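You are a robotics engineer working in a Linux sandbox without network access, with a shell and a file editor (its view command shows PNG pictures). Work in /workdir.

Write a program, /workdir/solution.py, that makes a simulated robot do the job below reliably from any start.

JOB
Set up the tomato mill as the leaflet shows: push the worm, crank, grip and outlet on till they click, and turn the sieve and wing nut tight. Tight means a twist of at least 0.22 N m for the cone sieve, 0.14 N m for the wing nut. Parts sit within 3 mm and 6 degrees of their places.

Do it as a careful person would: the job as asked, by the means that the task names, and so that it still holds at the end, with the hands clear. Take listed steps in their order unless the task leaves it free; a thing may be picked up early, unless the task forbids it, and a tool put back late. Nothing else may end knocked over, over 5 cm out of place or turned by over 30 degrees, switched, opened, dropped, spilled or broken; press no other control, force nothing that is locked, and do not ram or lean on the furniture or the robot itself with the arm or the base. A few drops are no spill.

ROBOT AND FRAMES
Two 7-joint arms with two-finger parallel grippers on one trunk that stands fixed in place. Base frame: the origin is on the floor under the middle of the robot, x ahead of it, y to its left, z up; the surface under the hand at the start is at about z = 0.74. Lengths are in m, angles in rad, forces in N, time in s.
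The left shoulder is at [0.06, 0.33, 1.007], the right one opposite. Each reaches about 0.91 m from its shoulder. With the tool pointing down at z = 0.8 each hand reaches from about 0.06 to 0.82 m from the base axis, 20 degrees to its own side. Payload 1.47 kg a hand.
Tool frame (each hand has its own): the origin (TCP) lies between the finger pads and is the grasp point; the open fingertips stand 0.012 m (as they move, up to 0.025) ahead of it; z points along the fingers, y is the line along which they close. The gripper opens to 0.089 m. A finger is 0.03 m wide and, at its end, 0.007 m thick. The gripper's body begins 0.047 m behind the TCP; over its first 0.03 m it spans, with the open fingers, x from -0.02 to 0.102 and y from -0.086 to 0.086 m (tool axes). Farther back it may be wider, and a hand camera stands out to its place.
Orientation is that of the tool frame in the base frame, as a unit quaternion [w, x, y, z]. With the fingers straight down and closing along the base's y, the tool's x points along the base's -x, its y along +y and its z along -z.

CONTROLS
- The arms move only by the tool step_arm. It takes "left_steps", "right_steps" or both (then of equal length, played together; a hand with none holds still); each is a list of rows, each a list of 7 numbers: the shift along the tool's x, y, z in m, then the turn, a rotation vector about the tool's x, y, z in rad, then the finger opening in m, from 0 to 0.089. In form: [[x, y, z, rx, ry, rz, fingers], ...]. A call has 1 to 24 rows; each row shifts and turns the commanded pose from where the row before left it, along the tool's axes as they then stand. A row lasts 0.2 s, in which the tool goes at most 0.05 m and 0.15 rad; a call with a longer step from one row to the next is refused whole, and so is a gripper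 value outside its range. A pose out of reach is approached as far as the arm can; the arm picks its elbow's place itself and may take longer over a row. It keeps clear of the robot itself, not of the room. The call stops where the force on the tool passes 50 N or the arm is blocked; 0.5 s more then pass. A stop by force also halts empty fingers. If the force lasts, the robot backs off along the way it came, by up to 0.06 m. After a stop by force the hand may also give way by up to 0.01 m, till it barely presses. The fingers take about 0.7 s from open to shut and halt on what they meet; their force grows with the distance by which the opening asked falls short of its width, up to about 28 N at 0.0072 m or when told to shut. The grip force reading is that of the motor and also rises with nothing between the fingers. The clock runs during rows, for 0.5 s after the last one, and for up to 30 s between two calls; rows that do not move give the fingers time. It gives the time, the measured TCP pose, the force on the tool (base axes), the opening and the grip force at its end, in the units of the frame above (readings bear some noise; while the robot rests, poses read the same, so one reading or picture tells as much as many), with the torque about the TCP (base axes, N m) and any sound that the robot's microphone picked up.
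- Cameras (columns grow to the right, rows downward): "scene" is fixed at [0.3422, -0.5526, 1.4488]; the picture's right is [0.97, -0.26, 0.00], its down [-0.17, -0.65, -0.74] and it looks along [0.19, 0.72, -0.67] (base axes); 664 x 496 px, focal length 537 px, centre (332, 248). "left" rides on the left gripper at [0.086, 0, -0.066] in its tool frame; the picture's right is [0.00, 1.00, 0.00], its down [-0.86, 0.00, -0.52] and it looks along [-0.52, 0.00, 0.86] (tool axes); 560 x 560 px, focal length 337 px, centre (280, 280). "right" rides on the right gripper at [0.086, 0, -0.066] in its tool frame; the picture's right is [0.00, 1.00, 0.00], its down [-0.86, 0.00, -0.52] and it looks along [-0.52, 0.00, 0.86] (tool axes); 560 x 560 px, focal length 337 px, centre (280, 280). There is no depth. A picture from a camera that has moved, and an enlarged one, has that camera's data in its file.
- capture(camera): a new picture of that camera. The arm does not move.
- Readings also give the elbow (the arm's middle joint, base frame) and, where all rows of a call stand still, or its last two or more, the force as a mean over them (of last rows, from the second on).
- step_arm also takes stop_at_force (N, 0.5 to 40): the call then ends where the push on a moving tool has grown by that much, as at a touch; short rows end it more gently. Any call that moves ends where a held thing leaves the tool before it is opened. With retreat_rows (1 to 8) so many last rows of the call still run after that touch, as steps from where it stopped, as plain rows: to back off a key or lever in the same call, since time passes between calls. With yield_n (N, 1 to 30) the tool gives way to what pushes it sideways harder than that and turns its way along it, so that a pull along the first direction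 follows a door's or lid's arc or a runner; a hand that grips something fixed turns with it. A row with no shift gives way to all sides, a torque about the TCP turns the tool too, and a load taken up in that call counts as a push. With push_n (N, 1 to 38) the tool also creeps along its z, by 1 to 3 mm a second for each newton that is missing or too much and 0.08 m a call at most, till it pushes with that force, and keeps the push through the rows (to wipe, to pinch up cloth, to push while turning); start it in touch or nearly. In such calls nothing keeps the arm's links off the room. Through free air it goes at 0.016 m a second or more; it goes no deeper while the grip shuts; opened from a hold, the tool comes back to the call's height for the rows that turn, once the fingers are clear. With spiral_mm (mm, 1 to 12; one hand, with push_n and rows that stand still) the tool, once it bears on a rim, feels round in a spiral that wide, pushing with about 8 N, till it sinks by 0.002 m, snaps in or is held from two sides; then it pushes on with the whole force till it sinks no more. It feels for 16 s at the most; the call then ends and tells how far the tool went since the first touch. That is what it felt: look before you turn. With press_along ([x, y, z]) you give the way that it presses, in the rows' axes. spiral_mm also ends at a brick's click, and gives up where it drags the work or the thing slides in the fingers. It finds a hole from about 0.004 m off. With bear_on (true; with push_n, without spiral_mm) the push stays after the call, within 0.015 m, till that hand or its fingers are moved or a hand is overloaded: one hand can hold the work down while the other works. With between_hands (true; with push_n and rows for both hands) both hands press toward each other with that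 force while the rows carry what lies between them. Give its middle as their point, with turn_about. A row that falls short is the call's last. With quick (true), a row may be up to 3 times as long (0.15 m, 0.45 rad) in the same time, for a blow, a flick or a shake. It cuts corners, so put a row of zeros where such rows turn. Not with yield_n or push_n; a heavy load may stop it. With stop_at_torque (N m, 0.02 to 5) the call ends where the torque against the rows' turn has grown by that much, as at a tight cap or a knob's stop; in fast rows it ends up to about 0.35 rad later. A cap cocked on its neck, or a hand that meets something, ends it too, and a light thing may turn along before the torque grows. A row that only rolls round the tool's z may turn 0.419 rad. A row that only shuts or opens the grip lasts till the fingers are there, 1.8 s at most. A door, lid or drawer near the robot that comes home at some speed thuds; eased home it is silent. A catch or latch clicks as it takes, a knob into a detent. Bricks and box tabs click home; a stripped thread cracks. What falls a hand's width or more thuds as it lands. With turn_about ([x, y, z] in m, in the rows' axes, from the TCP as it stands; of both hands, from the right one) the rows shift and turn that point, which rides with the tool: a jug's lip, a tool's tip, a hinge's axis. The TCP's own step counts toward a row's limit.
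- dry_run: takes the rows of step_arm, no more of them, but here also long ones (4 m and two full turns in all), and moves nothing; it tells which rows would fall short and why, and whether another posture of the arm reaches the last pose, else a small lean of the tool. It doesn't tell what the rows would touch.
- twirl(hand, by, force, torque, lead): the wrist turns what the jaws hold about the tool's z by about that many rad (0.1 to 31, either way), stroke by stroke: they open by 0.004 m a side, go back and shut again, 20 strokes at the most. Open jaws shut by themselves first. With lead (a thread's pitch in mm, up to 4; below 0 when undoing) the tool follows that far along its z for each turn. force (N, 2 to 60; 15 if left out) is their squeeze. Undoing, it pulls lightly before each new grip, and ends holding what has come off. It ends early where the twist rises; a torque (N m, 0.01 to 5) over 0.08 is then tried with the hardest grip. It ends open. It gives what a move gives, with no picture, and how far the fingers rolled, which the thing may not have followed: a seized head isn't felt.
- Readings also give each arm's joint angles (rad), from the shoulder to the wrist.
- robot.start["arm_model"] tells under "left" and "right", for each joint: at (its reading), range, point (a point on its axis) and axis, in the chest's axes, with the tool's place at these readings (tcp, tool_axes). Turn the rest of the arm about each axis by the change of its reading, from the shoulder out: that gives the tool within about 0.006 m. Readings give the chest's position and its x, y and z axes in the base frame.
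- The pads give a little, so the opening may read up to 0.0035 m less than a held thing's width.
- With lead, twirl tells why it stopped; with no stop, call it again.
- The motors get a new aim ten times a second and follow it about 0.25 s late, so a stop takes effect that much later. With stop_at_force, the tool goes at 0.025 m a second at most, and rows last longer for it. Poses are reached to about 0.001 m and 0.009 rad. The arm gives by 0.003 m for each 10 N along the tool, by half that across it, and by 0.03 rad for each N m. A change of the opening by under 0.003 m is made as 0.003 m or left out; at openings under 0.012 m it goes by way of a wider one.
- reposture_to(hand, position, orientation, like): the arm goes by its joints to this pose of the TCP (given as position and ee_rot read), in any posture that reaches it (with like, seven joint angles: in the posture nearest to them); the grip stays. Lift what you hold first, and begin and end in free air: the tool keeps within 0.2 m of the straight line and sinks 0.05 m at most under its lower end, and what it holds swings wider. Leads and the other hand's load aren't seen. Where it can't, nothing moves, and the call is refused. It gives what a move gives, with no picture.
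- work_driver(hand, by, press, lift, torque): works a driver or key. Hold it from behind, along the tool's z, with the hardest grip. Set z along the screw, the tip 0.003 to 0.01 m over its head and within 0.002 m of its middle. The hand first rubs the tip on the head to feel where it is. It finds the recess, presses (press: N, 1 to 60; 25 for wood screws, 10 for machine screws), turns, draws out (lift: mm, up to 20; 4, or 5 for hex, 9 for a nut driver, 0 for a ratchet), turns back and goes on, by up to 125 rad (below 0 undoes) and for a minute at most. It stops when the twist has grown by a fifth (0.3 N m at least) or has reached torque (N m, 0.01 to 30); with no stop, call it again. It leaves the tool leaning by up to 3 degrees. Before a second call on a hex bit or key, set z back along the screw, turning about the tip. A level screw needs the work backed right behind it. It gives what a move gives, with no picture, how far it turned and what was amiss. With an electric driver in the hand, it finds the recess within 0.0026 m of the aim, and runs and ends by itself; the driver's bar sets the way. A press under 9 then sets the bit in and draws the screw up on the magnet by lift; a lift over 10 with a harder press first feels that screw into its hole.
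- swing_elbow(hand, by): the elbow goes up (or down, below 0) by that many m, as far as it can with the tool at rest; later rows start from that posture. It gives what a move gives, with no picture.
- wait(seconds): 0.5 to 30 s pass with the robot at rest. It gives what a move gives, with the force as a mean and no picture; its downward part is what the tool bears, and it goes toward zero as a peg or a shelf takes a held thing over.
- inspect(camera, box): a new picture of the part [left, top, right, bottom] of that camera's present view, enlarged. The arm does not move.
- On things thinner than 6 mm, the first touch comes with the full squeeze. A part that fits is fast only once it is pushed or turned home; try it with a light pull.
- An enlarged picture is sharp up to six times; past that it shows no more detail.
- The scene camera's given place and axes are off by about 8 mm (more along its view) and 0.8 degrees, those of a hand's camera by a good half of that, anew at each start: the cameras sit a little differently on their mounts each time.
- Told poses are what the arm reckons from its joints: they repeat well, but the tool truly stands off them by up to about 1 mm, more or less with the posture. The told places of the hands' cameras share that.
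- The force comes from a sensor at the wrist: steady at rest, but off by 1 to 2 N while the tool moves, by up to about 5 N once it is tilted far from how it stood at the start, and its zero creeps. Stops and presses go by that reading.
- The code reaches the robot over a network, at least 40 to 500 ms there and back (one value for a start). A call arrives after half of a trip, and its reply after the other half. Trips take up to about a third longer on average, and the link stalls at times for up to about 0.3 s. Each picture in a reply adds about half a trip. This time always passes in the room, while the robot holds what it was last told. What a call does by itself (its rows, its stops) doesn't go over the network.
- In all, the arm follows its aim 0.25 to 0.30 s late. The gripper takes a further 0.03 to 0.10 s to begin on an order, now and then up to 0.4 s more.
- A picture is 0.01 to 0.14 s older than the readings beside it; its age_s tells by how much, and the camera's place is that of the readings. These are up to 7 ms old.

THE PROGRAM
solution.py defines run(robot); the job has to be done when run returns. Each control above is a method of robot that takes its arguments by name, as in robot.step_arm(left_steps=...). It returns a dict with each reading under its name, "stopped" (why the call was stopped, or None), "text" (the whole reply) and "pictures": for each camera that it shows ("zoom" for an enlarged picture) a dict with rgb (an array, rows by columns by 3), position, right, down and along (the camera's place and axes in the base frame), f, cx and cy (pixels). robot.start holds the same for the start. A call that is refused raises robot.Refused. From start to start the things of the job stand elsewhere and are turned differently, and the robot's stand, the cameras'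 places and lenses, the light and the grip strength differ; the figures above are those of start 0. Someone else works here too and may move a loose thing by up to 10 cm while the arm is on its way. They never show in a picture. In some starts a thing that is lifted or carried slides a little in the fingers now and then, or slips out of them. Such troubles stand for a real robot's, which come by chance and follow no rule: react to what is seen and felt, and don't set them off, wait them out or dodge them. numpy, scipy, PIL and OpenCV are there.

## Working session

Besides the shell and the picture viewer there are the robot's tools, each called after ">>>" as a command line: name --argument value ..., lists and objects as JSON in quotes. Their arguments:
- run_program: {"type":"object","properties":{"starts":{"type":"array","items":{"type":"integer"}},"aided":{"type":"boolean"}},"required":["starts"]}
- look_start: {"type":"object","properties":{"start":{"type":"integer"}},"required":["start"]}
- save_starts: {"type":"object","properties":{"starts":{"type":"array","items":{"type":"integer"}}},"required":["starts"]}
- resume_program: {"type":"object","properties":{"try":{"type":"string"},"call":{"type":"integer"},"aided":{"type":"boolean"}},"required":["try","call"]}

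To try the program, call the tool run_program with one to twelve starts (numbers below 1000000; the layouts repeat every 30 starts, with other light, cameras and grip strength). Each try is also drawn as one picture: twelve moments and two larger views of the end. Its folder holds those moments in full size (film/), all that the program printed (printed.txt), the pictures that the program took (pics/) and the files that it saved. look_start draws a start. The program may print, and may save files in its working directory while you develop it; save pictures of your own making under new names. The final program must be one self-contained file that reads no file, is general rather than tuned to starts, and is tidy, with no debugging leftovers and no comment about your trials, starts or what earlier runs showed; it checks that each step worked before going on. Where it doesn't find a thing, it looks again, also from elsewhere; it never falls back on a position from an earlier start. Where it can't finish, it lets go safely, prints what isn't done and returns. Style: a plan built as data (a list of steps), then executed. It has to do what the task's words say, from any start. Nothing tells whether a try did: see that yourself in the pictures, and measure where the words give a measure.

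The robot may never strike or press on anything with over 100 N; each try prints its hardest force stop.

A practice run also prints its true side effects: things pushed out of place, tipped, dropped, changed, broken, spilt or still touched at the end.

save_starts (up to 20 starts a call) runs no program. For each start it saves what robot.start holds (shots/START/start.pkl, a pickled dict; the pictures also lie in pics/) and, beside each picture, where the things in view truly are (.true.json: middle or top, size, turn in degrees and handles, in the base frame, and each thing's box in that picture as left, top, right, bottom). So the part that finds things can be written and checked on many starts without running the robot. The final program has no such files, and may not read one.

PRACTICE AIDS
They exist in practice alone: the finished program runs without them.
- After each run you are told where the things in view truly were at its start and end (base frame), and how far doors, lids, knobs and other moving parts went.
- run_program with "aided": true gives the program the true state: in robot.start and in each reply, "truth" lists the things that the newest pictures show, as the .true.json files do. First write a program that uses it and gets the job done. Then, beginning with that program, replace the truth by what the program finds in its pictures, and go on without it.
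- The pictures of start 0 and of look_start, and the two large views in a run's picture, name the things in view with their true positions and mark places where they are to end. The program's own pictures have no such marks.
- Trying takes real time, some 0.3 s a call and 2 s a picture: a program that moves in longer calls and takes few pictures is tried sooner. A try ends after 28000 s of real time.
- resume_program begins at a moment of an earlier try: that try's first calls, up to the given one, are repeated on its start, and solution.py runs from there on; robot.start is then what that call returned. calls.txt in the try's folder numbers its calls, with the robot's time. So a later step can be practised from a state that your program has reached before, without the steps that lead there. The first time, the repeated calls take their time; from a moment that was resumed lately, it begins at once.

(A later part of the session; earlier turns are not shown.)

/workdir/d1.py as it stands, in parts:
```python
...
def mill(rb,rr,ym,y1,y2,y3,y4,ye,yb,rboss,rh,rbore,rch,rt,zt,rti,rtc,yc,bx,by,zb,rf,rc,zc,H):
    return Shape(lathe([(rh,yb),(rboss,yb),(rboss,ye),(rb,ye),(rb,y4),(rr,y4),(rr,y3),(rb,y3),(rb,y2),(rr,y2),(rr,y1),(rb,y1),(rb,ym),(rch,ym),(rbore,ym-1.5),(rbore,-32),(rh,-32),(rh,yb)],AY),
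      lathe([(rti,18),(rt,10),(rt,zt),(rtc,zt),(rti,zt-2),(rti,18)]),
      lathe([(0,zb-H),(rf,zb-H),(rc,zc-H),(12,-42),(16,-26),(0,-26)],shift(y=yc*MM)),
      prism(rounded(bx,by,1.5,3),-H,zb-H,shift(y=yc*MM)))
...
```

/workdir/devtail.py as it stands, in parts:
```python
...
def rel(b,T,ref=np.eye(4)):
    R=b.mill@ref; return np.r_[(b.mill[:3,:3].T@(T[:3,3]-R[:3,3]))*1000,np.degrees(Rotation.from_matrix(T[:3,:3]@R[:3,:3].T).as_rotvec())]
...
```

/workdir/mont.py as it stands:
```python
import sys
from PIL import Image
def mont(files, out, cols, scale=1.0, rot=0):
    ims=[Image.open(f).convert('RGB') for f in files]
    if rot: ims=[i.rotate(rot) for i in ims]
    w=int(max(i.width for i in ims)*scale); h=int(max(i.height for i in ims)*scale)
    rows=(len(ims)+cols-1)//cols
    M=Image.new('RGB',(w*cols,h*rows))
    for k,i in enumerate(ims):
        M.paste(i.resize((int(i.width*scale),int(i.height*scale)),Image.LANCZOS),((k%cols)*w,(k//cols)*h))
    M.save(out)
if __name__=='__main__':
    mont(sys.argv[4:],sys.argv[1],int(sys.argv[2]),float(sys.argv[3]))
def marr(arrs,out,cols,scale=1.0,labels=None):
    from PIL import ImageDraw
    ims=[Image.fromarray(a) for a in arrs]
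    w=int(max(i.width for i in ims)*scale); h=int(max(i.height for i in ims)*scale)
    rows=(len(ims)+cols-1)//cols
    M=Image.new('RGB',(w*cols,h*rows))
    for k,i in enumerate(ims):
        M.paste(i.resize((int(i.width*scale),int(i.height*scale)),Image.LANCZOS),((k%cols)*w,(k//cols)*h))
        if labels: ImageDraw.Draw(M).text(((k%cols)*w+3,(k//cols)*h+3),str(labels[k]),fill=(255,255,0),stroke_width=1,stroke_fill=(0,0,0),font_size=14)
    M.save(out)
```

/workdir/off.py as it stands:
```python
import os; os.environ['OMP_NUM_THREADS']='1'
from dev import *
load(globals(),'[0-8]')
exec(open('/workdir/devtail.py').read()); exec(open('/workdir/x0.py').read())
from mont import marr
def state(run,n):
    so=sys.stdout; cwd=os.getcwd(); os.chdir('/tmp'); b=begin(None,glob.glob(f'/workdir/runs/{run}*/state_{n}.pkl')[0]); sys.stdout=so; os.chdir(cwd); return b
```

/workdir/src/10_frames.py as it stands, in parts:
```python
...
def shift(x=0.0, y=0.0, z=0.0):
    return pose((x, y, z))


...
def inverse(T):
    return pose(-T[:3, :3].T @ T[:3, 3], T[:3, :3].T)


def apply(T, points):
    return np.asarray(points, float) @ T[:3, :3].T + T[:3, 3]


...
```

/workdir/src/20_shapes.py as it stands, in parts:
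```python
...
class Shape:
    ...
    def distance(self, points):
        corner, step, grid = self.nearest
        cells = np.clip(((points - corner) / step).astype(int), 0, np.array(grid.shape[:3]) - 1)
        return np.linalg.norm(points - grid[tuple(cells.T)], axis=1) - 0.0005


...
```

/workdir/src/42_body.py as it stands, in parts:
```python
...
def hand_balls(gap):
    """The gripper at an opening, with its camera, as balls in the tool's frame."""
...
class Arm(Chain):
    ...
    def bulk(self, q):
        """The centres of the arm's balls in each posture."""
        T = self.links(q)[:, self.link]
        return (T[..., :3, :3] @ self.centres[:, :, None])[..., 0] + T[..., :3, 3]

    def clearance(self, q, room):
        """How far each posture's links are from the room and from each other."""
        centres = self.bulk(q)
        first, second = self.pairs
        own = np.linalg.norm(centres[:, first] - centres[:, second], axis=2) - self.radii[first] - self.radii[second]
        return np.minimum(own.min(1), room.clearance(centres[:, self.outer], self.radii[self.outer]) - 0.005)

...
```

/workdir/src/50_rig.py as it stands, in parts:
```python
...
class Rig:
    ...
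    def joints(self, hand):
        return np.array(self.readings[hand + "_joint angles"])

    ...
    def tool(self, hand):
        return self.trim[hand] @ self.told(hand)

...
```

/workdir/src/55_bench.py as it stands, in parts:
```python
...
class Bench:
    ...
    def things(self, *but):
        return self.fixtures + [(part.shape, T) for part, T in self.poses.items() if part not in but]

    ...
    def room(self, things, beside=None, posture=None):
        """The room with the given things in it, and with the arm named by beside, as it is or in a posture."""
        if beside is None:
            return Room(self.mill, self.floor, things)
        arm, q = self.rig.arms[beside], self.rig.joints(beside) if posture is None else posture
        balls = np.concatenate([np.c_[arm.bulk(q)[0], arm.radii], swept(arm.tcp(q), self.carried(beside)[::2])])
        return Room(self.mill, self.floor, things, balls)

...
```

View /workdir/v/m1.png

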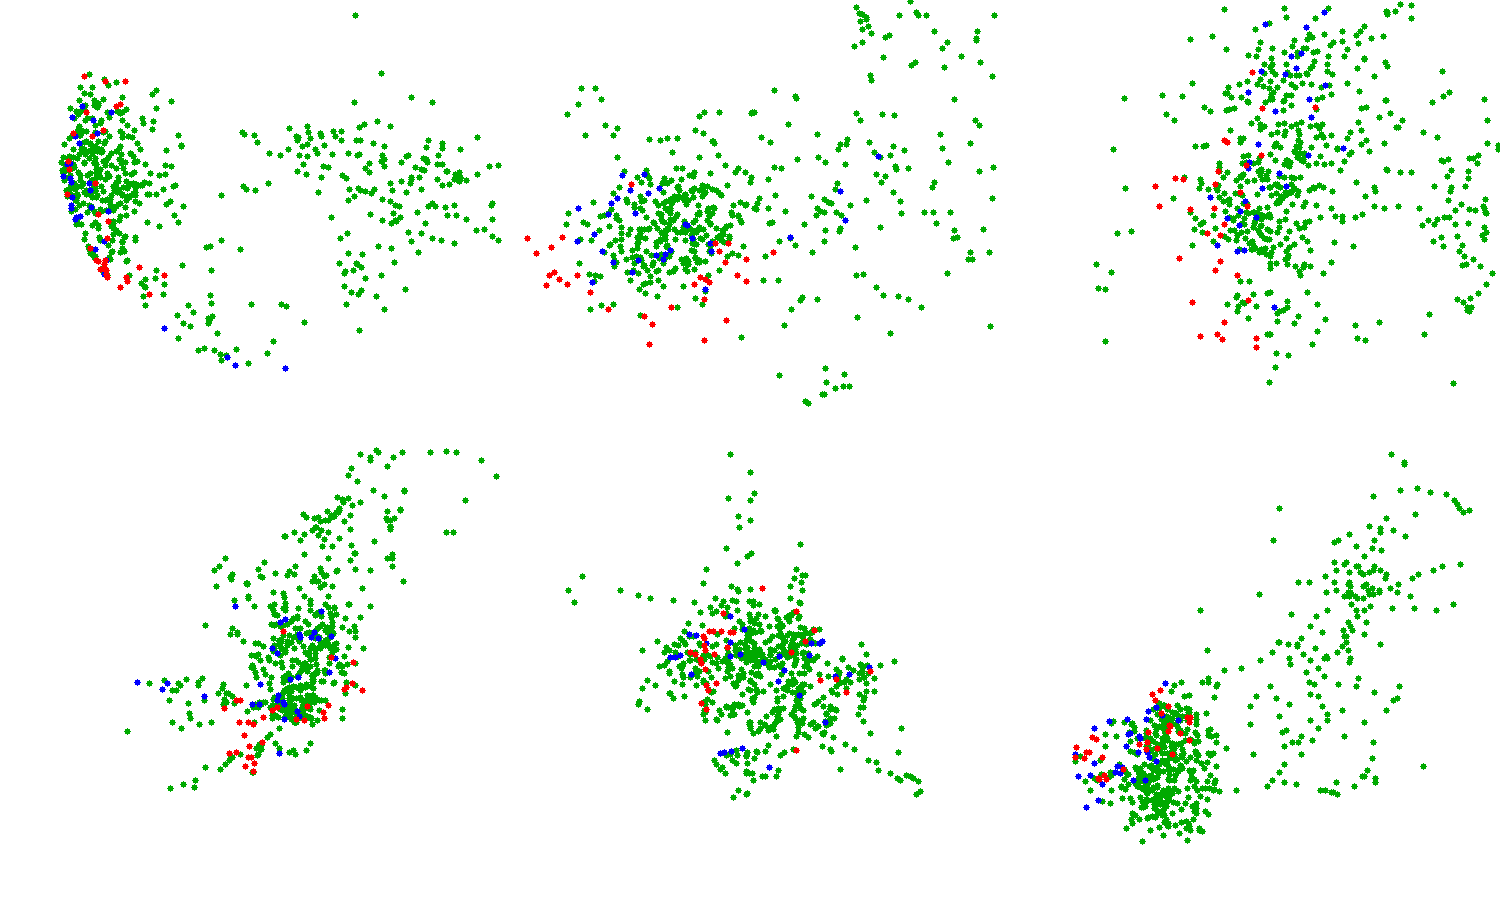

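```bash
cd /workdir && cat >> t20.py <<'E'
A=a.bulk(acc); R=a.bulk(ref); res=[]
for x0 in np.arange(-0.3,0.1,0.01):
    for y0 in (0,):
        da=(np.hypot(A[...,0]-x0,A[...,1]-y0)-a.radii).min(1); dr=(np.hypot(R[...,0]-x0,R[...,1]-y0)-a.radii).min(1)
        auc=(dr[:,None]<da).mean(); res.append((auc,x0,y0,np.percentile(da,[0,1,5]),np.percentile(dr,[10,50,90,100])))
np.set_printoptions(precision=3)
for x in sorted(res,key=lambda x:-x[0])[:6]: print(*x)
_,x0,y0,*_=max(res,key=lambda x:x[0])
dr=(np.hypot(R[...,0]-x0,R[...,1]-y0)-a.radii)
for k in range(len(R)): j=dr[k].argmin(); print('%.3f'%dr[k,j],a.link[j],R[k,j],end=' | ')
E
python t20.py | sed -n '/----/,$p'
```

```text
----
0.9816680960548885 -0.10999999999999982 0 [0.023 0.037 0.054] [-0.003  0.024  0.043  0.133]
0.9812392795883362 -0.09999999999999981 0 [0.018 0.03  0.048] [-0.006  0.022  0.034  0.133]
0.9804352487135506 -0.11999999999999983 0 [0.029 0.04  0.059] [0.004 0.025 0.052 0.133]
0.9783983704974271 -0.12999999999999984 0 [0.033 0.043 0.062] [0.008 0.03  0.06  0.134]
0.9780767581475128 -0.0899999999999998 0 [0.013 0.023 0.043] [-0.014  0.016  0.033  0.134]
0.9763078902229846 -0.13999999999999985 0 [0.035 0.047 0.069] [0.012 0.034 0.067 0.136]
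0.032 3 [-0.113  0.078  0.947] | -0.005 5 [-0.077 -0.027  1.116] | 0.012 3 [-0.072  0.04   1.146] | 0.040 3 [-0.044  0.055  1.165] | 0.054 3 [-0.03   0.061  1.146] | 0.037 3 [-0.066  0.07   1.134] | 0.049 3 [-0.059  0.08   1.184] | 0.004 3 [-0.098  0.049  1.13 ] | 0.034 4 [-0.064  0.06   1.161] | 0.024 3 [-0.103  0.068  0.969] | 0.024 3 [-0.093  0.068  1.036] | 0.030 3 [-0.116  0.073  1.076] | 0.023 3 [-0.118  0.067  1.025] | -0.003 3 [-0.101  0.04   1.026] | 0.024 3 [-0.106  0.07   0.972] | 0.024 3 [-0.133  0.064  1.04 ] | 0.019 3 [-0.132  0.059  1.012] | 0.012 3 [-0.133  0.051  1.024] | 0.014 3 [-0.104  0.057  1.031] | 0.030 4 [-0.065  0.048  1.174] | 0.010 4 [-0.083  0.03   1.16 ] | 0.021 5 [-0.041  0.003  1.236] | 0.012 5 [-0.052 -0.003  1.179] | 0.025 5 [-0.041 -0.017  1.125] | -0.019 5 [-0.086 -0.017  1.147] | 0.007 5 [-0.057 -0.006  1.182] | 0.024 5 [-0.046  0.033  1.339] | 0.133 3 [-0.107  0.176  1.157] | -0.018 5 [-0.086  0.018  1.216] | 0.033 3 [-0.068  0.064  1.163] | 0.003 5 [-0.066  0.018  1.103] | 0.043 5 [-0.028  0.031  1.082] | 
```

```bash
cd /workdir && ./lg 054_start7 420 | sed -n '/=====.*outlet on/,/=====.*hopper/p' | grep -vE "wait|glance" | sed 's/M=\[[^]]*\] g=[^ ]* //' | cut -c1-330 | head -90
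```

```text
[358] ===== push the outlet on till it clicks
[358] > put_on (outlet)
[358] < handling (outlet . . ()) (Way(2.40 left w42 tilt45 at [ 114. 35. -130.] z [ 0. -0.71 -0.71]) Way(0.88 left w42 tilt45 at [ 0. 148. -0.] z [ 0.18 -0.71 -0.68])) cpu 1.4
[358] < handling (outlet . . (hopper cup pusher dish)) (Way(1.06 left w42 tilt60 at [ 114. 35. -130.] z [ 0.22 -0.84 -0.5 ]) Way(0.14 left w42 tilt60 at [ 0. 148. -0.] z [-0. -0.5 -0.87])) cpu 1.3
[358] > set_aside (cup (.))
[358] < handling (cup . .) (Way(2.14 left w56 tilt60 at [ 53. 117. -130.] z [ 0. -0.87 -0.5 ]) Way(0.29 left w56 tilt60 at [-190. -100. -130.] z [ 0.75 0.43 -0.5 ])) cpu 7.9
[358] > pick (cup Way(2.14 left w56 tilt60 at [ 53. 117. -130.] z [ 0. -0.87 -0.5 ]))
 359 t=662.5 reposture_to l p=[-34.05 55.34 77.69] F=[ 0. -0.6 0.7] dq 0.01 like=[ 0.86 0.41 -0.48 1.66 0.11 0.95 1.93] q=[ 0.87 0.41 -0.49 1.66 0.12 0.95 1.92] 
 360 t=664.7 reposture_to l p=[-53.85 148.61 61.69] F=[-0.1 -0.3 0.4] dq 0.02 like=[ 0.79 0.51 -0.78 1.61 0.68 1.35 0.76] q=[ 0.78 0.5 -0.77 1.61 0.67 1.34 0.77] 
 361 t=666.1 reposture_to l p=[-59.77 220.57 46.28] F=[-0.2 -0.3 0.4] dq 0.06 like=[ 0.76 0.58 -0.96 1.67 0.82 1.45 0.35] q=[ 0.72 0.55 -0.9 1.67 0.79 1.44 0.38] 
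 362 t=667.2 reposture_to l p=[-63.94 253.37 43.28] F=[-0.3 -0.3 0.5] dq 0.05 like=[ 0.74 0.6 -1.02 1.69 0.88 1.5 0.15] q=[ 0.7 0.57 -0.97 1.7 0.85 1.47 0.17] 
 363 t=668.4 reposture_to l p=[-66.33 284.98 45.79] F=[-0.2 -0.1 0.6] dq 0.06 like=[ 0.75 0.65 -1.15 1.72 0.98 1.56 -0.07] q=[ 0.72 0.61 -1.09 1.72 0.93 1.52 -0.04] 
 364 t=669.5 reposture_to l p=[-56.81 271.94 34.05] F=[-0.5 0. 0.6] dq 0.07 like=[ 0.71 0.71 -1.13 1.7 1.09 1.6 -0.31] q=[ 0.68 0.66 -1.06 1.7 1.04 1.56 -0.29] 
 365 t=670.8 reposture_to l p=[-43.98 260.4 22.62] F=[-0.7 -0.1 0.4] dq 0.07 like=[ 0.71 0.81 -1.17 1.68 1.24 1.67 -0.58] q=[ 0.68 0.75 -1.11 1.69 1.19 1.62 -0.56] 
 366 t=672.0 reposture_to l p=[-30.46 249.86 12.18] F=[-0.4 0. 0.5] dq 0.07 like=[ 0.69 0.88 -1.18 1.67 1.37 1.71 -0.84] q=[ 0.66 0.82 -1.11 1.67 1.31 1.66 -0.83] 
 367 t=673.2 reposture_to l p=[-16.24 238.23 2.55] F=[-0.7 -0.1 0.5] dq 0.07 like=[ 0.7 1.01 -1.26 1.65 1.55 1.81 -1.11] q=[ 0.68 0.94 -1.18 1.64 1.48 1.75 -1.11] 
 368 t=674.4 reposture_to l p=[ -2.13 228.2 -5.89] F=[-0.6 0. 0.7] dq 0.07 like=[ 0.68 1.06 -1.24 1.62 1.65 1.83 -1.38] q=[ 0.65 0.99 -1.17 1.62 1.58 1.77 -1.38] 
 369 t=675.6 reposture_to l p=[ 9.79 219.67 -14.63] F=[-0.8 -0.3 0.6] dq 0.07 like=[ 0.68 1.17 -1.31 1.6 1.82 1.92 -1.65] q=[ 0.66 1.11 -1.24 1.6 1.75 1.86 -1.66] 
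 370 t=676.9 reposture_to l p=[ 19.91 211.34 -22.38] F=[-0.7 -0.3 0.7] dq 0.08 like=[ 0.68 1.26 -1.33 1.58 1.96 1.98 -1.92] q=[ 0.66 1.19 -1.27 1.58 1.88 1.92 -1.94] 
 371 t=678.1 reposture_to l p=[ 24.72 196.62 -29.93] F=[-0.7 -0.3 0.5] dq 0.08 like=[ 0.69 1.41 -1.43 1.57 2.16 2.09 -2.19] q=[ 0.68 1.34 -1.37 1.57 2.08 2.04 -2.22] 
 372 t=679.3 reposture_to l p=[ 53.58 177.23 -56.7 ] F=[-0.9 0. 0.3] dq 0.10 like=[ 0.55 1.47 -1.34 1.3 2.23 2.06 -2.16] q=[ 0.53 1.41 -1.27 1.3 2.13 2.01 -2.19] 
[374] close_look left cup 0.76 [702.54 135.59 762.85] moved [0.54 0. ]
 377 t=682.4 l p=[ 52.67 166.78 -63.47] F=[-0.8 -0.6 0.5] 
 378 t=685.0 l {stop_at_force: 5} p=[ 51.37 125.45 -87.11] F=[-0.8 -0.3 0.7] 
 379 t=686.9 l p=[ 51.67 125.65 -87.01] F=[-0.9 -0.3 0.6] 
 380 t=688.8 l p=[ 51.73 124.59 -55.71] F=[ 6.1 -1.7 -16. ] 
[381] load cup 0.8011715401214682 change in tool [-0.02 -0.03 -0.32 0.18 0.58 0.11] middle [ 51.92 116.21 -75.27]
[381] TRUTH skin cup [ 51.74 116.38 -75.77] yaw 84.0 tilt 0 {}
[381] > put_down (left .)
[381] > line_up (left .)
 382 t=692.2 reposture_to l p=[ 50.76 124.65 -56.72] F=[ 6.5 -2.1 -4.6] dq 0.09 like=[ 0.54 1.35 -1.27 1.31 2.1 2.03 -2.18] q=[ 0.61 1.36 -1.2 1.31 2.11 1.93 -2.16] STOP stops so far: 1, the hardest at 53 N | stopped (left hand): the force on the tool passed its limit at 53 N (the readings are from after the stop); the commanded
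push the outlet on till it clicks: the left arm stopped on its way: stopped (left hand): the force on the tool passed its limit at 53 N (the readings are from after the stop); the commanded pose is now the measured one
[382] SNAPSHOT setback real 1348s cpu 100s
[383] load cup 0.8030062327515165 change in tool [-0. 0.02 0. 0.12 0.03 -0.05] middle [ 50.42 116.28 -75.94]
[383] TRUTH skin cup [ 50.74 116.38 -76.77] yaw 84.0 tilt 1 {}
[383] > put_down (left .)
[383] > line_up (left .)
 384 t=695.6 reposture_to l p=[ 50.26 125.38 -57.16] F=[ 7.9 -2.7 -4.6] dq 0.11 like=[ 0.53 1.34 -1.24 1.29 2.07 2.02 -2.17] q=[ 0.59 1.33 -1.15 1.29 2.04 1.9 -2.17] STOP stops so far: 2, the hardest at 62 N | stopped (left hand): the force on the tool passed its limit at 62 N (the readings are from after the stop); the commande
push the outlet on till it clicks: the left arm stopped on its way: stopped (left hand): the force on the tool passed its limit at 62 N (the readings are from after the stop); the commanded pose is now the measured one
[384] SNAPSHOT setback real 1358s cpu 102s
[385] load cup 0.8007669286798993 change in tool [-0.01 0.01 0.01 0.08 0. -0.09] middle [ 49.26 116.81 -76.51]
[385] TRUTH skin cup [ 49.74 117.38 -76.77] yaw 84.0 tilt 2 {}
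[385] > put_down (left .)
[385] > line_up (left .)
 386 t=698.8 reposture_to l p=[ 48.67 124.65 -57.55] F=[ 5.1 -1.7 -3.7] dq 0.09 like=[ 0.51 1.3 -1.19 1.27 2. 1.98 -2.17] q=[ 0.57 1.31 -1.12 1.27 2. 1.89 -2.16] STOP stops so far: 3, the hardest at 62 N | stopped (left hand): the force on the tool passed its limit at 52 N (the readings are from after the stop); the commanded po
push the outlet on till it clicks: the left arm stopped on its way: stopped (left hand): the force on the tool passed its limit at 52 N (the readings are from after the stop); the commanded pose is now the measured one
[386] SNAPSHOT setback real 1367s cpu 104s
[387] load cup 0.7969117142417977 change in tool [ 0. 0.01 0. 0.08 -0.02 -0.06] middle [ 48.16 116.8 -77.3 ]
[387] TRUTH skin cup [ 48.74 117.38 -77.77] yaw 83.0 tilt 2 {}
[387] > put_down (left .)
[387] > line_up (left .)
 388 t=702.0 reposture_to l p=[ 47.87 126.99 -57.85] F=[ 3.8 0.2 -2.1] dq 0.10 like=[ 0.48 1.29 -1.16 1.24 1.97 1.97 -2.16] q=[ 0.54 1.29 -1.08 1.25 1.95 1.88 -2.16] STOP stops so far: 4, the hardest at 70 N | stopped (left hand): the force on the tool passed its limit at 70 N (the readings are from after the stop); the commande
push the outlet on till it clicks: the left arm stopped on its way: stopped (left hand): the force on the tool passed its limit at 70 N (the readings are from after the stop); the commanded pose is now the measured one
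[388] SNAPSHOT setback real 1375s cpu 106s
[389] load cup 0.794692225250794 change in tool [-0. 0.01 -0.01 0.11 0.04 -0.03] middle [ 46.8 118.5 -77.16]
[389] TRUTH skin cup [ 46.74 119.38 -77.77] yaw 83.0 tilt 3 {}
[389] > put_down (left .)
[389] > line_up (left .)
 390 t=705.9 reposture_to l p=[ 50.5 172.35 -28.37] F=[-0.9 -0.1 0. ] dq 0.08 like=[ 0.45 1.27 -1.11 1.22 1.91 1.95 -2.16] q=[ 0.43 1.22 -1.03 1.22 1.84 1.9 -2.18] stops so far: 4, the hardest at 70 N
 391 t=707.9 reposture_to l p=[ 93.5 116.2 35.79] F=[-0.8 -0.3 0.1] dq 0.00 like=[ 0.5 1.1 -0.96 1.21 1.86 1.69 -2.11] q=[ 0.5 1.09 -0.96 1.21 1.86 1.69 -2.11] stops so far: 4, the hardest at 70 N
 392 t=709.0 reposture_to l p=[123.18 62.12 112.43] F=[-0.7 -0.3 0.5] dq 0.00 like=[ 0.56 0.98 -0.88 1.19 1.89 1.48 -2.04] q=[ 0.56 0.98 -0.89 1.19 1.89 1.49 -2.04] stops so far: 4, the hardest at 70 N
 393 t=710.7 reposture_to l p=[ 22.23 -147.97 193.79] F=[-0.4 -0.2 -0.1] dq 0.05 like=[ 0.73 0.76 -0.5 1.03 1.24 1.16 -1.54] q=[ 0.7 0.76 -0.45 1.02 1.2 1.15 -1.52] stops so far: 4, the hardest at 70 N
 394 t=712.4 reposture_to l p=[ -52.39 -138.47 67.86] F=[-0.8 -0.3 0.1] dq 0.05 like=[ 0.76 0.63 -0.37 1.58 1.51 1.05 -2.01] q=[ 0.73 0.62 -0.32 1.58 1.48 1.03 -2. ] stops so far: 4, the hardest at 70 N
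 395 t=713.8 reposture_to l p=[-115.78 -123.28 2.52] F=[-0.8 -0.3 0. ] dq 0.05 like=[ 0.78 0.56 -0.3 1.86 1.65 0.99 -2.25] q=[ 0.73 0.55 -0.25 1.86 1.63 0.96 -2.25] stops so far: 4, the hardest at 70 N
 396 t=715.8 reposture_to l p=[-190.23 -91.96 -61.59] F=[-0.7 -0.1 0.1] dq 0.03 like=[ 0.82 0.5 -0.29 2.14 1.81 0.95 -2.5 ] q=[ 0.79 0.49 -0.26 2.14 1.8 0.93 -2.5 ] stops so far: 4, the hardest at 70 N
[398] load cup 0.8055175925694091 change in tool [-0.08 0.03 0.07 0.19 0.03 -0.01] middle [-189.72 -100.45 -82.12]
[398] TRUTH skin cup [-190.26 -99.62 -82.77] yaw 85.0 tilt 1 {}
 399 t=719.3 l p=[-190.14 -92.33 -69.17] F=[-0.7 -0.2 0. ] | stops so far: 4, the hardest at 70 N
[399] < line_up (left .) . cpu 1.9
[399] > slide (left . . .)
 400 t=722.0 l {stop_at_force: 4} p=[-189.92 -93.27 -86.06] F=[-0.2 -0.3 3.5] | stops so far: 4, the hardest at 70 N
 401 t=723.8 l {push_n: 2.6, yield_n: 6} p=[-190.32 -93.07 -85.96] F=[-0.2 -0.5 2. ] | stops so far: 4, the hardest at 70 N
[401] < slide (left . . .) True cpu 0.0
 402 t=724.9 l p=[-190.42 -92.97 -86.16] F=[-0.9 -0.2 0.7] | stops so far: 4, the hardest at 70 N
 403 t=726.6 l p=[-190.35 -41.01 -55.97] F=[-0.9 -0.1 0.4] | stops so far: 4, the hardest at 70 N
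[404] close_look left cup 0.69 [459.58 -81.93 763.08] moved [0.88 0. ]
[404] > put_on (outlet)
[404] < handling (outlet . . ()) (Way(1.15 left w42 tilt60 at [ 114. 35. -130.] z [ 0.22 -0.84 -0.5 ]) Way(0.23 left w42 tilt60 at [ 0. 148. -0.] z [ 0.22 -0.5 -0.84])) cpu 1.4
[404] > pick (outlet Way(1.15 left w42 tilt60 at [ 114. 35. -130.] z [ 0.22 -0.84 -0.5 ]))
 405 t=729.6 l p=[-190.05 -41.38 -55.78] F=[-0.9 -0.3 0.5] | stops so far: 4, the hardest at 70 N
 406 t=732.2 reposture_to l p=[-166.79 -191.15 83.25] F=[-0.9 -0.3 0.8] dq 0.04 like=[ 0.65 0.54 -0.1 1.75 1.57 1.19 -2.21] q=[ 0.62 0.53 -0.07 1.74 1.55 1.18 -2.2 ] stops so far: 4, the hardest at 70 N
 407 t=734.2 reposture_to l p=[ 39.35 20.7 153.19] F=[-1. -0.3 0.7] dq 0.00 like=[ 0.37 0.49 -0.24 1.58 1.45 1.11 -2.08] q=[ 0.37 0.49 -0.24 1.58 1.45 1.11 -2.08] stops so far: 4, the hardest at 70 N
 408 t=736.3 reposture_to l p=[116.98 199.41 53.12] F=[-0.9 -0.4 0.4] dq 0.02 like=[ 0.05 0.68 -0.15 1.5 1.42 0.99 -2.11] q=[ 0.04 0.68 -0.13 1.5 1.41 0.98 -2.12] stops so far: 4, the hardest at 70 N
 409 t=738.2 reposture_to l p=[ 87.07 154.17 -57.6 ] F=[-1. -0.3 0.5] dq 0.04 like=[ 0.16 0.89 -0.23 1.42 1.4 1.1 -2.24] q=[ 0.13 0.88 -0.19 1.43 1.37 1.08 -2.24] stops so far: 4, the hardest at 70 N
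 410 t=739.4 reposture_to l p=[ 98.08 93.83 -64.23] F=[-1. -0.5 0.3] dq 0.02 like=[ 0.17 0.97 -0.14 1.33 1.45 1.06 -2.15] q=[ 0.15 0.96 -0.12 1.32 1.43 1.06 -2.14] stops so far: 4, the hardest at 70 N
[412] close_look left outlet 0.87 [763.6 54.19 758.86] moved [0.61 0. ]
 415 t=743.4 l p=[ 99.66 84.4 -71.45] F=[-1. -0.1 0.6] | stops so far: 4, the hardest at 70 N
 416 t=746.0 l {stop_at_force: 5} p=[110.14 45.13 -95.66] F=[-1. -0.1 0.5] | stops so far: 4, the hardest at 70 N
 417 t=747.6 l p=[110.23 45.24 -95.26] F=[-1.1 -0.1 0.5] | stops so far: 4, the hardest at 70 N
 418 t=749.5 l p=[110.52 45.32 -55.36] F=[-0.9 -0.3 0.1] | stops so far: 4, the hardest at 70 N
```

```bash
cd /workdir && cat > t20.py <<'E'
from off import *
b=state('054_start7',382); r=b.rig; a=r.arms['left']; h='left'
T=r.tool(h); print(rel(b,T),T[:3,:3])
for gap in (0.072,r.gap(h)):
  balls=hand_balls(gap)
  for dz in (-0.03,-0.02,-0.01,0,0.005,0.009):
    P_=apply(shift(z=dz)@T,balls[:,:3]); best=[]
    for shape,TT in b.things():
        d=shape.distance(apply(inverse(TT),P_))-balls[:,3]; k=d.argmin(); best.append((d[k]*1000,[n for n,v in globals().items() if v is shape or getattr(v,'shape',None) is shape][0],balls[k]*1000,(P_[k]-b.mill[:3,3])*1000))
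    print(gap,dz,min(best,key=lambda x:x[0]))
print(a.clearance(r.joints(h),b.room(b.things())))
E
python t20.py; cat src/27_hand.py; sed -n '/^WORM\b/,/^BUSH/p;/^SIEVE/,/^HOPPER/p' src/25_parts.py; python mont.py v/m1.png 2 1 runs/054_start7/381_load_cup.jpg runs/054_start7/374_look_cup.jpg; ls runs/054_start7/film
```

```text
[ 50.74 124.66 -56.72  89.86 -90.45  51.65] [[ 0.   -1.   -0.02]
 [-0.49  0.01 -0.87]
 [ 0.87  0.01 -0.49]]
0.072 -0.03 (np.float64(12.45979870117098), 'DISH', array([-40.,  -9., -89.,  15.]), array([ 61.17, 221.68, -77.75]))
0.072 -0.02 (np.float64(19.050445241479515), 'SIEVE', array([  0.,  32., -67.,  24.]), array([ 19.94, 183.36, -43.31]))
0.072 -0.01 (np.float64(12.85728562304153), 'SIEVE', array([  0.,  32., -67.,  24.]), array([ 19.94, 183.36, -33.31]))
0.072 0 (np.float64(7.821244231631011), 'SIEVE', array([  0.,  32., -67.,  24.]), array([ 19.94, 183.36, -23.31]))
0.072 0.005 (np.float64(5.210752682985231), 'SIEVE', array([  7.  ,  48.  , -30.12,  10.  ]), array([  3.32, 148.05, -30.21]))
0.072 0.009 (np.float64(1.2190457653464635), 'SIEVE', array([  7.  ,  48.  , -30.12,  10.  ]), array([  3.32, 148.05, -26.21]))
0.0552 -0.03 (np.float64(12.45979870117098), 'DISH', array([-40.,  -9., -89.,  15.]), array([ 61.17, 221.68, -77.75]))
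0.0552 -0.02 (np.float64(19.050445241479515), 'SIEVE', array([  0.,  32., -67.,  24.]), array([ 19.94, 183.36, -43.31]))
0.0552 -0.01 (np.float64(12.85728562304153), 'SIEVE', array([  0.,  32., -67.,  24.]), array([ 19.94, 183.36, -33.31]))
0.0552 0 (np.float64(7.821244231631011), 'SIEVE', array([  0.,  32., -67.,  24.]), array([ 19.94, 183.36, -23.31]))
0.0552 0.005 (np.float64(5.353967978373734), 'SIEVE', array([  0.,  32., -67.,  24.]), array([ 19.94, 183.36, -18.31]))
0.0552 0.009 (np.float64(2.103120326804089), 'SIEVE', array([  0.  ,  54.59, -43.93,  11.  ]), array([ -3.05, 163.6 , -25.42]))
[0.04]
# ---------------------------------------------------------------- the gripper and its camera

CAMERA = aimed((0.0864, 0, -0.0667), (-0.517, 0, 0.856), Y)
OPEN = 0.089


def fingertip(gap):
    """How far the fingertips stand ahead of the TCP; they swing on 55 mm links."""
    return np.sqrt(0.055 ** 2 - (gap / 2 - 0.009) ** 2) - 0.03004


@functools.lru_cache(maxsize=None)
def fingers(gap):
    """Pads, plates and ribs of both fingers in the tool's frame."""
    solids = []
    for side in (1, -1):
        tip = aimed((0, side * gap / 2, fingertip(gap)), side * Y, -side * X)
        solids += [prism(rounded(14.75, 19, 3) - (0, 20.75), 0.2, 2.2, tip),
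                   prism(rounded(16, 20, 4) - (0, 20.55), 2.2, 7.1, tip),
                   prism(rounded(8.2, 22, 5.8) - (0, 31), 7.1, 14, tip)]
    return Shape(*solids)


@functools.lru_cache(maxsize=None)
def knuckles(gap):
    """The rest of the gripper that its camera sees, drawn generously."""
    y, z = gap / 2 / MM, fingertip(gap) / MM
    return Shape(prism(rounded(24, 86, 8), -100, -45),
                 *[prism(rounded(17, 14, 3) + (0, side * (y + 13)), -50, z - 38) for side in (1, -1)],
                 *[prism(rounded(12, 24, 3) + (0, side * (y + 20)), -50, z - 46) for side in (1, -1)])


WORM = Part("worm", worm_shape(), WHITE, seat(-91.3, 0, Y), 0.1473, 0, (-X,), proud=0.0012)
BUSH = Part("bush", turned_shape((7.4, 0), (14, 0), (14, 10), (7.4, 10), (6.4, 9), (6.4, 1)),
SIEVE = Part("sieve", turned_shape((26.4, 0), (29.7, 0), (29.7, 12), (24, 12), (24, 16), (14.8, 98), (14.5, 109),
                                   (11.8, 109), (21.2, 16), (21.2, 9), (26.4, 9)),
             STEEL, seat(47.6, 0, Y), 0.093, 0, (Z, X - 0.157 * Z), proud=0.003, turns=0.5, twist=0.22)
OUTLET = Part("outlet", turned_shape((15.3, 0), (18.5, 0), (18.5, 21.5), (21, 38), (17.5, 38), (15.3, 21.5)),
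              RED, seat(146.5, 0, Y), 0.010, 0, (Z, X + 0.066 * Z, -Z), proud=0.0012)
HOPPER = Part("hopper", turned_shape((14.4, 0), (17.2, 0), (17.2, 14), (20.5, 14), (61.3, 55.5), (61.3, 76),
00_0s.png
01_45s.png
02_84s.png
03_127s.png
04_179s.png
05_253s.png
06_313s.png
07_433s.png
08_613s.png
09_797s.png
10_886s.png
11_1004s.png
```

```bash
cd /workdir && grep -E "^ +(379|380|382|384|386) " runs/054_start7/log.txt | cut -c1-160; ls runs/054_start7/pics | sed -n '1,400p' | grep -E "^3[78]" ; ls v | head -80 | tr '\n' ' '
```

```text
    379 t=686.9 step_arm l  p=[ 51.67 125.65 -87.01] F=[-0.9 -0.3  0.6] M=[ 0.09 -0.03  0.15] g=55.2/28.1   left joints allow a turn about the tool's z of: [1.2
    380 t=688.8 step_arm l  p=[ 51.73 124.59 -55.71] F=[  6.1  -1.7 -16. ] M=[-0.27 -0.31 -0.08] g=55.2/27.9   left joints allow a turn about the tool's z of: [
    382 t=692.2 reposture_to l  p=[ 50.76 124.65 -56.72] F=[ 6.5 -2.1 -4.6] M=[-0.04  0.18  0.01] g=55.2/28.1 dq 0.09 like=[ 0.54  1.35 -1.27  1.31  2.1   2.03 
    384 t=695.6 reposture_to l  p=[ 50.26 125.38 -57.16] F=[ 7.9 -2.7 -4.6] M=[ 0.05  0.26 -0.02] g=55.2/28.0 dq 0.11 like=[ 0.53  1.34 -1.24  1.29  2.07  2.02 
    386 t=698.8 reposture_to l  p=[ 48.67 124.65 -57.55] F=[ 5.1 -1.7 -3.7] M=[0.   0.14 0.04] g=55.2/28.0 dq 0.09 like=[ 0.51  1.3  -1.19  1.27  2.    1.98 -2.
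373_zoom.json
373_zoom.png
above.npy m1.png m2.png 
```

```bash
cd /workdir && grep -hE "dq (0\.[2-9]|1\.)" runs/05[0-4]*/log.txt | sed 's/t=.*reposture_to//; s/F=.*dq/dq/' | cut -c1-190; for s in 6 8; do ./lg 054_start$s 250 | sed -n '/=====.*wing nut/,$p' | grep -vE "wait|glance|reposture" | cut -c1-200 | head -32 | tail -22; done
```

```text
    415  l  p=[-129.18   28.31  -50.2 ] dq 0.49 like=[ 1.17  0.14 -0.45  2.36 -0.73  0.79  0.03] q=[ 1.1   0.18 -0.52  2.3  -0.23  0.88  0.46] STOP stops so far: 1, the hardest at 71 N | sto
    421  l  p=[-145.7   -18.71  -56.93] dq 1.24 like=[ 1.17  0.14 -0.45  2.36 -0.73  0.79  0.03] q=[ 1.24  0.2  -0.59  2.31 -0.07  0.81  1.27] STOP stopped (left hand): the held thing left t
    3  r  p=[520.31 -97.64 980.34] dq 0.33 like=[-0.49  0.04  0.61  2.25  1.34  1.06 -2.5 ] q=[-0.16  0.04  0.28  2.25  1.35  1.08 -2.5 ]  
    126  r  p=[ -37.76 -126.77   19.68] dq 0.24 like=[ 0.22  0.28 -0.17  2.06  1.24  1.2  -2.26] q=[ 0.26  0.26 -0.12  2.09  1.01  1.11 -2.06] STOP heard: thud | stopped (right hand): the he
    206  r  p=[ -31.47 -115.58   90.61] dq 0.46 like=[ 0.18  0.02  0.34  2.03  0.01  1.1  -2.63] q=[ 0.64  0.02 -0.12  2.03  0.02  1.1  -2.64]  
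    367  r  p=[-205.76  -91.18  -74.46] dq 0.46 like=[ 0.83 -0.02  0.19  2.66 -0.79  0.65 -0.92] q=[ 0.37 -0.02  0.65  2.66 -0.78  0.64 -0.93]  
    539  l  p=[-14.38  11.07 282.03] dq 0.21 like=[ 0.62 -0.01  0.24  1.67 -0.58  1.37 -1.67] q=[ 0.4  -0.01  0.45  1.66 -0.58  1.37 -1.67]  
    540  l  p=[ -5.51  -3.75 235.53] dq 0.22 like=[ 0.61  0.07  0.24  1.67 -0.55  1.33 -1.66] q=[ 0.41  0.08  0.45  1.66 -0.57  1.34 -1.65]  
 185 t=343.0 r p=[-92. -50.92 -59.01] F=[ 0.2 0.2 -0.3] M=[0. 0.02 0.02] g=20.1/27.8 
[186] load wing nut 0.8015397495359764 change in tool [0.2 0.06 0.05 0.22 0.07 0.31] middle [-92.29 -45.41 -77.37]
[186] TRUTH wing nut [-92.2 -45.92 -76.32] yaw -91.0 tilt 0 {}
[186] > line_up (right .)
[196] load wing nut 0.8450659055628711 change in tool [ 0.05 -0.09 -0.09 -0.02 0.08 0.07] middle [ 0.25 -116.45 0.1 ]
[196] TRUTH wing nut [ -0.2 -115.92 1.68] yaw -180.0 tilt 90 {}
 197 t=359.4 r p=[ -3.16 -127.71 3.22] F=[ 0.2 0.2 -0.3] M=[-0.01 0.01 0.01] g=20.1/27.8 
[197] < line_up (right .) . cpu 1.0
[197] > slide (right . . . True True)
 198 t=361.3 r {stop_at_force: 4} p=[ -3.05 -121.11 3.21] F=[0. 0.4 0.1] M=[-0.05 0.04 0.02] g=20.1/27.6 STOP | stopped in row 6 (right hand): dF
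 199 t=363.7 r {push_n: 4.500112518142076, yield_n: 2} p=[ -3.65 -111.31 3.49] F=[-1.1 -3.8 -0.8] M=[-0.02 0.02 0.09] g=20.1/28.1 
[199] < slide (right . . . True True) True cpu 0.0
[199] > tighten (wing nut)
 200 t=365.2 r p=[ -3.65 -111.31 3.59] F=[0.4 0.2 0.1] M=[-0.02 0.02 0.02] g=32.0/0.1 
 201 t=367.0 r p=[ -30.25 -153.43 33. ] F=[0.4 0.6 0.2] M=[-0.06 0.04 0. ] g=32.0/0.1 
[202] on mill wing nut 0.77 205 [1.11 0.11 3.52] tilt 0.3 roll 40.8 middle [ 0.2 -92.47 -1.16]
[202] TRUTH wing nut [ -0.2 -91.92 0.68] yaw -180.0 tilt 90 {}
[202] < best_way ((. . .) . ((. .) (. .) (. .) (. .) (. .) (. .) (. .) (. .) Way(inf) cpu 0.2
[202] < best_way ((. . .) . ((. .) (. .) (. .) (. .) (. .) (. .) (. .) (. .) Way(inf) cpu 0.2
turn the wing nut tight: no hand can turn the wing nut
[202] SNAPSHOT setback real 716s cpu 62s
[202] > tighten (wing nut)
[250] load wing nut 0.7913855755138312 change in tool [ 0.2 -0.11 0.25 -0.53 -0.23 -0.47] middle [-130.42 43.68 -78.03]
[250] TRUTH wing nut [-131.69 42.76 -77.88] yaw -104.0 tilt 0 {}
[250] > line_up (right .)
[260] load wing nut 0.8066641107064625 change in tool [-0.12 -0.1 0.21 -0.25 -0.16 0.1 ] middle [ 1.51 -115.1 -0.55]
[260] TRUTH wing nut [ 0.31 -116.24 0.12] yaw -180.0 tilt 90 {}
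 261 t=439.6 r p=[ -1.68 -128.72 2.34] F=[-0.6 -0.1 -0.2] M=[ 0. -0.05 -0.03] g=20.0/27.2 
[261] < line_up (right .) . cpu 1.7
[261] > slide (right . . . True True)
 262 t=442.4 r {stop_at_force: 4} p=[ -1.47 -111.72 2.83] F=[ 0.2 -1. 0. ] M=[ 0.01 -0.05 -0.08] g=20.0/28.4 STOP | stopped in row 9 (right hand): dF
 263 t=444.6 r {push_n: 5.099781014756675, yield_n: 2} p=[ -1.47 -111.72 2.83] F=[ 0. -4.4 0.4] M=[ 0.07 -0.02 -0.08] g=20.0/28.1 
[263] < slide (right . . . True True) True cpu 0.0
[263] > tighten (wing nut)
 264 t=446.1 r p=[ -1.57 -111.72 2.73] F=[-0.4 0. 0.1] M=[-0.01 -0.04 -0.01] g=32.0/0.0 
 265 t=447.9 r p=[ -20.66 -160.1 26.37] F=[-0.4 0.1 0.1] M=[-0.02 -0.03 -0.03] g=32.0/0.1 
[266] on mill wing nut 0.77 221 [0.1 0.34 2.82] tilt 0.3 roll 39.9 middle [ 0.46 -91.77 -0.13]
[266] TRUTH wing nut [ -0.69 -93.24 0.12] yaw -180.0 tilt 90 {}
[266] < best_way ((. . .) . ((. .) (. .) (. .) (. .) (. .) (. .) (. .) (. .) Way(inf) cpu 0.2
[266] < best_way ((. . .) . ((. .) (. .) (. .) (. .) (. .) (. .) (. .) (. .) Way(inf) cpu 0.2
turn the wing nut tight: no hand can turn the wing nut
[266] SNAPSHOT setback real 943s cpu 78s
[266] > tighten (wing nut)
[267] on mill wing nut 0.78 221 [0.24 0.48 2.66] tilt 0.3 roll 39.9 middle [ 0.59 -91.61 -0.27]
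```

```bash
cd /workdir && ls shots; cat ed.py; cat t10.py; sed -n '/^@dataclass/,$p' src/25_parts.py | head -110
```

```text
0
1
2
3
4
5
6
7
8
9
def sub(f,*pairs):
    f='/workdir/'+f; s=open(f).read()
    for a,b in zip(pairs[::2],pairs[1::2]):
        assert s.count(a)==1,(f,s.count(a),a)
        s=s.replace(a,b)
    open(f,'w').write(s)
def span(f,a,b,new):
    f='/workdir/'+f; s=open(f).read(); i=s.index(a); j=s.index(b,i+1) if b else len(s)
    open(f,'w').write(s[:i]+new+s[j:])
from off import *; from off import _desc
for run,n in (('048_start1',121),('048_start3',218)):
    b=state(run,n)
    T=b.poses[CRANK]; m=apply(T,CRANK.shape.middle); R=resting(CRANK,Y*np.sign(T[2,1])); yaw=np.arctan2(T[1,0],T[0,0])-np.arctan2(R[1,0],R[0,0])
    b.poses[CRANK]=shift(*m[:2])@turn(Z*yaw)@R; print(apart(T,b.poses[CRANK]))
    print(_desc(b.handling(CRANK,b.lying(CRANK),b.berths(CRANK))))
@dataclass(eq=False)
class Part:
    name: str
    shape: Shape
    colour: tuple       # red against green and green against blue, beside the counter's
    seat: np.ndarray    # its pose on the mill
    travel: float       # how far it slides to its seat
    sides: int          # how often it looks the same in a turn about its axis; 0 if it is round
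    ups: tuple          # the directions that can point up where it rests, the usual one first
    proud: float = 0.0  # how far it stands off its seat until it is made fast
    turns: float = 0.0  # the length of its thread
    twist: float = 0.0  # the torque at which it counts as tight


STEEL, WHITE, RED, WOOD = (-0.01, -0.01), (0.015, 0.04), (0.77, 0.08), (0.14, 0.21)
BRASS, GREEN = (0.105, 0.3), (-0.115, 0.12)
WORM = Part("worm", worm_shape(), WHITE, seat(-91.3, 0, Y), 0.1473, 0, (-X,), proud=0.0012)
BUSH = Part("bush", turned_shape((7.4, 0), (14, 0), (14, 10), (7.4, 10), (6.4, 9), (6.4, 1)),
            BRASS, seat(-46, 0, -Y), 0.0453, 0, (Z, X))
CRANK = Part("crank", crank_shape(), STEEL, seat(-56.3, 0, -Y), 0.035, 1, (Y, -Y, Z - 0.05 * X), proud=0.0012)
NUT = Part("wing nut", nut_shape(), STEEL, seat(-76.6, 0, -Y), 0.0147, 2, (Z, Y), proud=0.0038, turns=3, twist=0.14)
GRIP = Part("grip", turned_shape((0, 30), (4.3, 30), (4.3, 0), (10, 0), (12.5, 31), *dome(12.5, 57)),
            WOOD, seat(-76.4, -90, -Y), 0.030, 0, (Z, X + 0.08 * Z, -Z), proud=0.0012)
SIEVE = Part("sieve", turned_shape((26.4, 0), (29.7, 0), (29.7, 12), (24, 12), (24, 16), (14.8, 98), (14.5, 109),
                                   (11.8, 109), (21.2, 16), (21.2, 9), (26.4, 9)),
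             STEEL, seat(47.6, 0, Y), 0.093, 0, (Z, X - 0.157 * Z), proud=0.003, turns=0.5, twist=0.22)
OUTLET = Part("outlet", turned_shape((15.3, 0), (18.5, 0), (18.5, 21.5), (21, 38), (17.5, 38), (15.3, 21.5)),
              RED, seat(146.5, 0, Y), 0.010, 0, (Z, X + 0.066 * Z, -Z), proud=0.0012)
HOPPER = Part("hopper", turned_shape((14.4, 0), (17.2, 0), (17.2, 14), (20.5, 14), (61.3, 55.5), (61.3, 76),
                                     (58.3, 76), (58.3, 58), (22, 22), (14.4, 22)),
              RED, seat(0, 37.4, Z, X), 0.0176, 0, (Z, X + 0.795 * Z, -Z))
PUSHER = Part("pusher", pusher_shape(), WOOD, seat(0, 31.5, Z, X), 0.082, 0, (Z, X - 0.07 * Z))
DISH = Part("dish", dish_shape(), WHITE, seat(102.7, -130, Z, Y), 0.0, 2, (Z,))
CUP = Part("cup", turned_shape((0, 0), (25, 0), (28.1, 45.2), (27, 46), (25.1, 46), (22.5, 4), (0, 4)),
           GREEN, seat(187.7, -130, Z, X), 0.0, 0, (Z, X + 0.077 * Z, -Z))
PARTS = (HOPPER, OUTLET, CUP, PUSHER, GRIP, BUSH, SIEVE, DISH, WORM, CRANK, NUT)


def resting(part, up, height=None):
    """The part's pose where it rests with its middle over the origin; its z axis leans toward x."""
    T = inverse(aimed((0, 0, 0), up, X if abs(unit(up)[2]) > 0.9 else Z))
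    middle = apply(T, part.shape.middle)
    lift = -apply(T, part.shape.corners)[:, 2].min() if height is None else height - middle[2]
    return shift(-middle[0], -middle[1], TABLE + lift) @ T


def rests_of(part, usual):
    """The poses in which to look for a part: as it is laid out, or any way that it can come to lie."""
    lying = [resting(part, up) for up in part.ups[:1 if usual else None]]
    if part is WORM:
        lying = [resting(part, -X, 0.026 if usual else 0.022)]
    rests = []
    for T in lying:
        upright = abs(T[2, 2]) > 0.99
        sides = part.sides if upright else 1
        count = int(2 * np.pi * np.clip(part.shape.radius, 0.03, 0.06) / (0.007 * sides)) if sides else 1
        rests += [turn(Z * 2 * np.pi * k / (count * max(sides, 1))) @ T for k in range(count)]
    return rests
```

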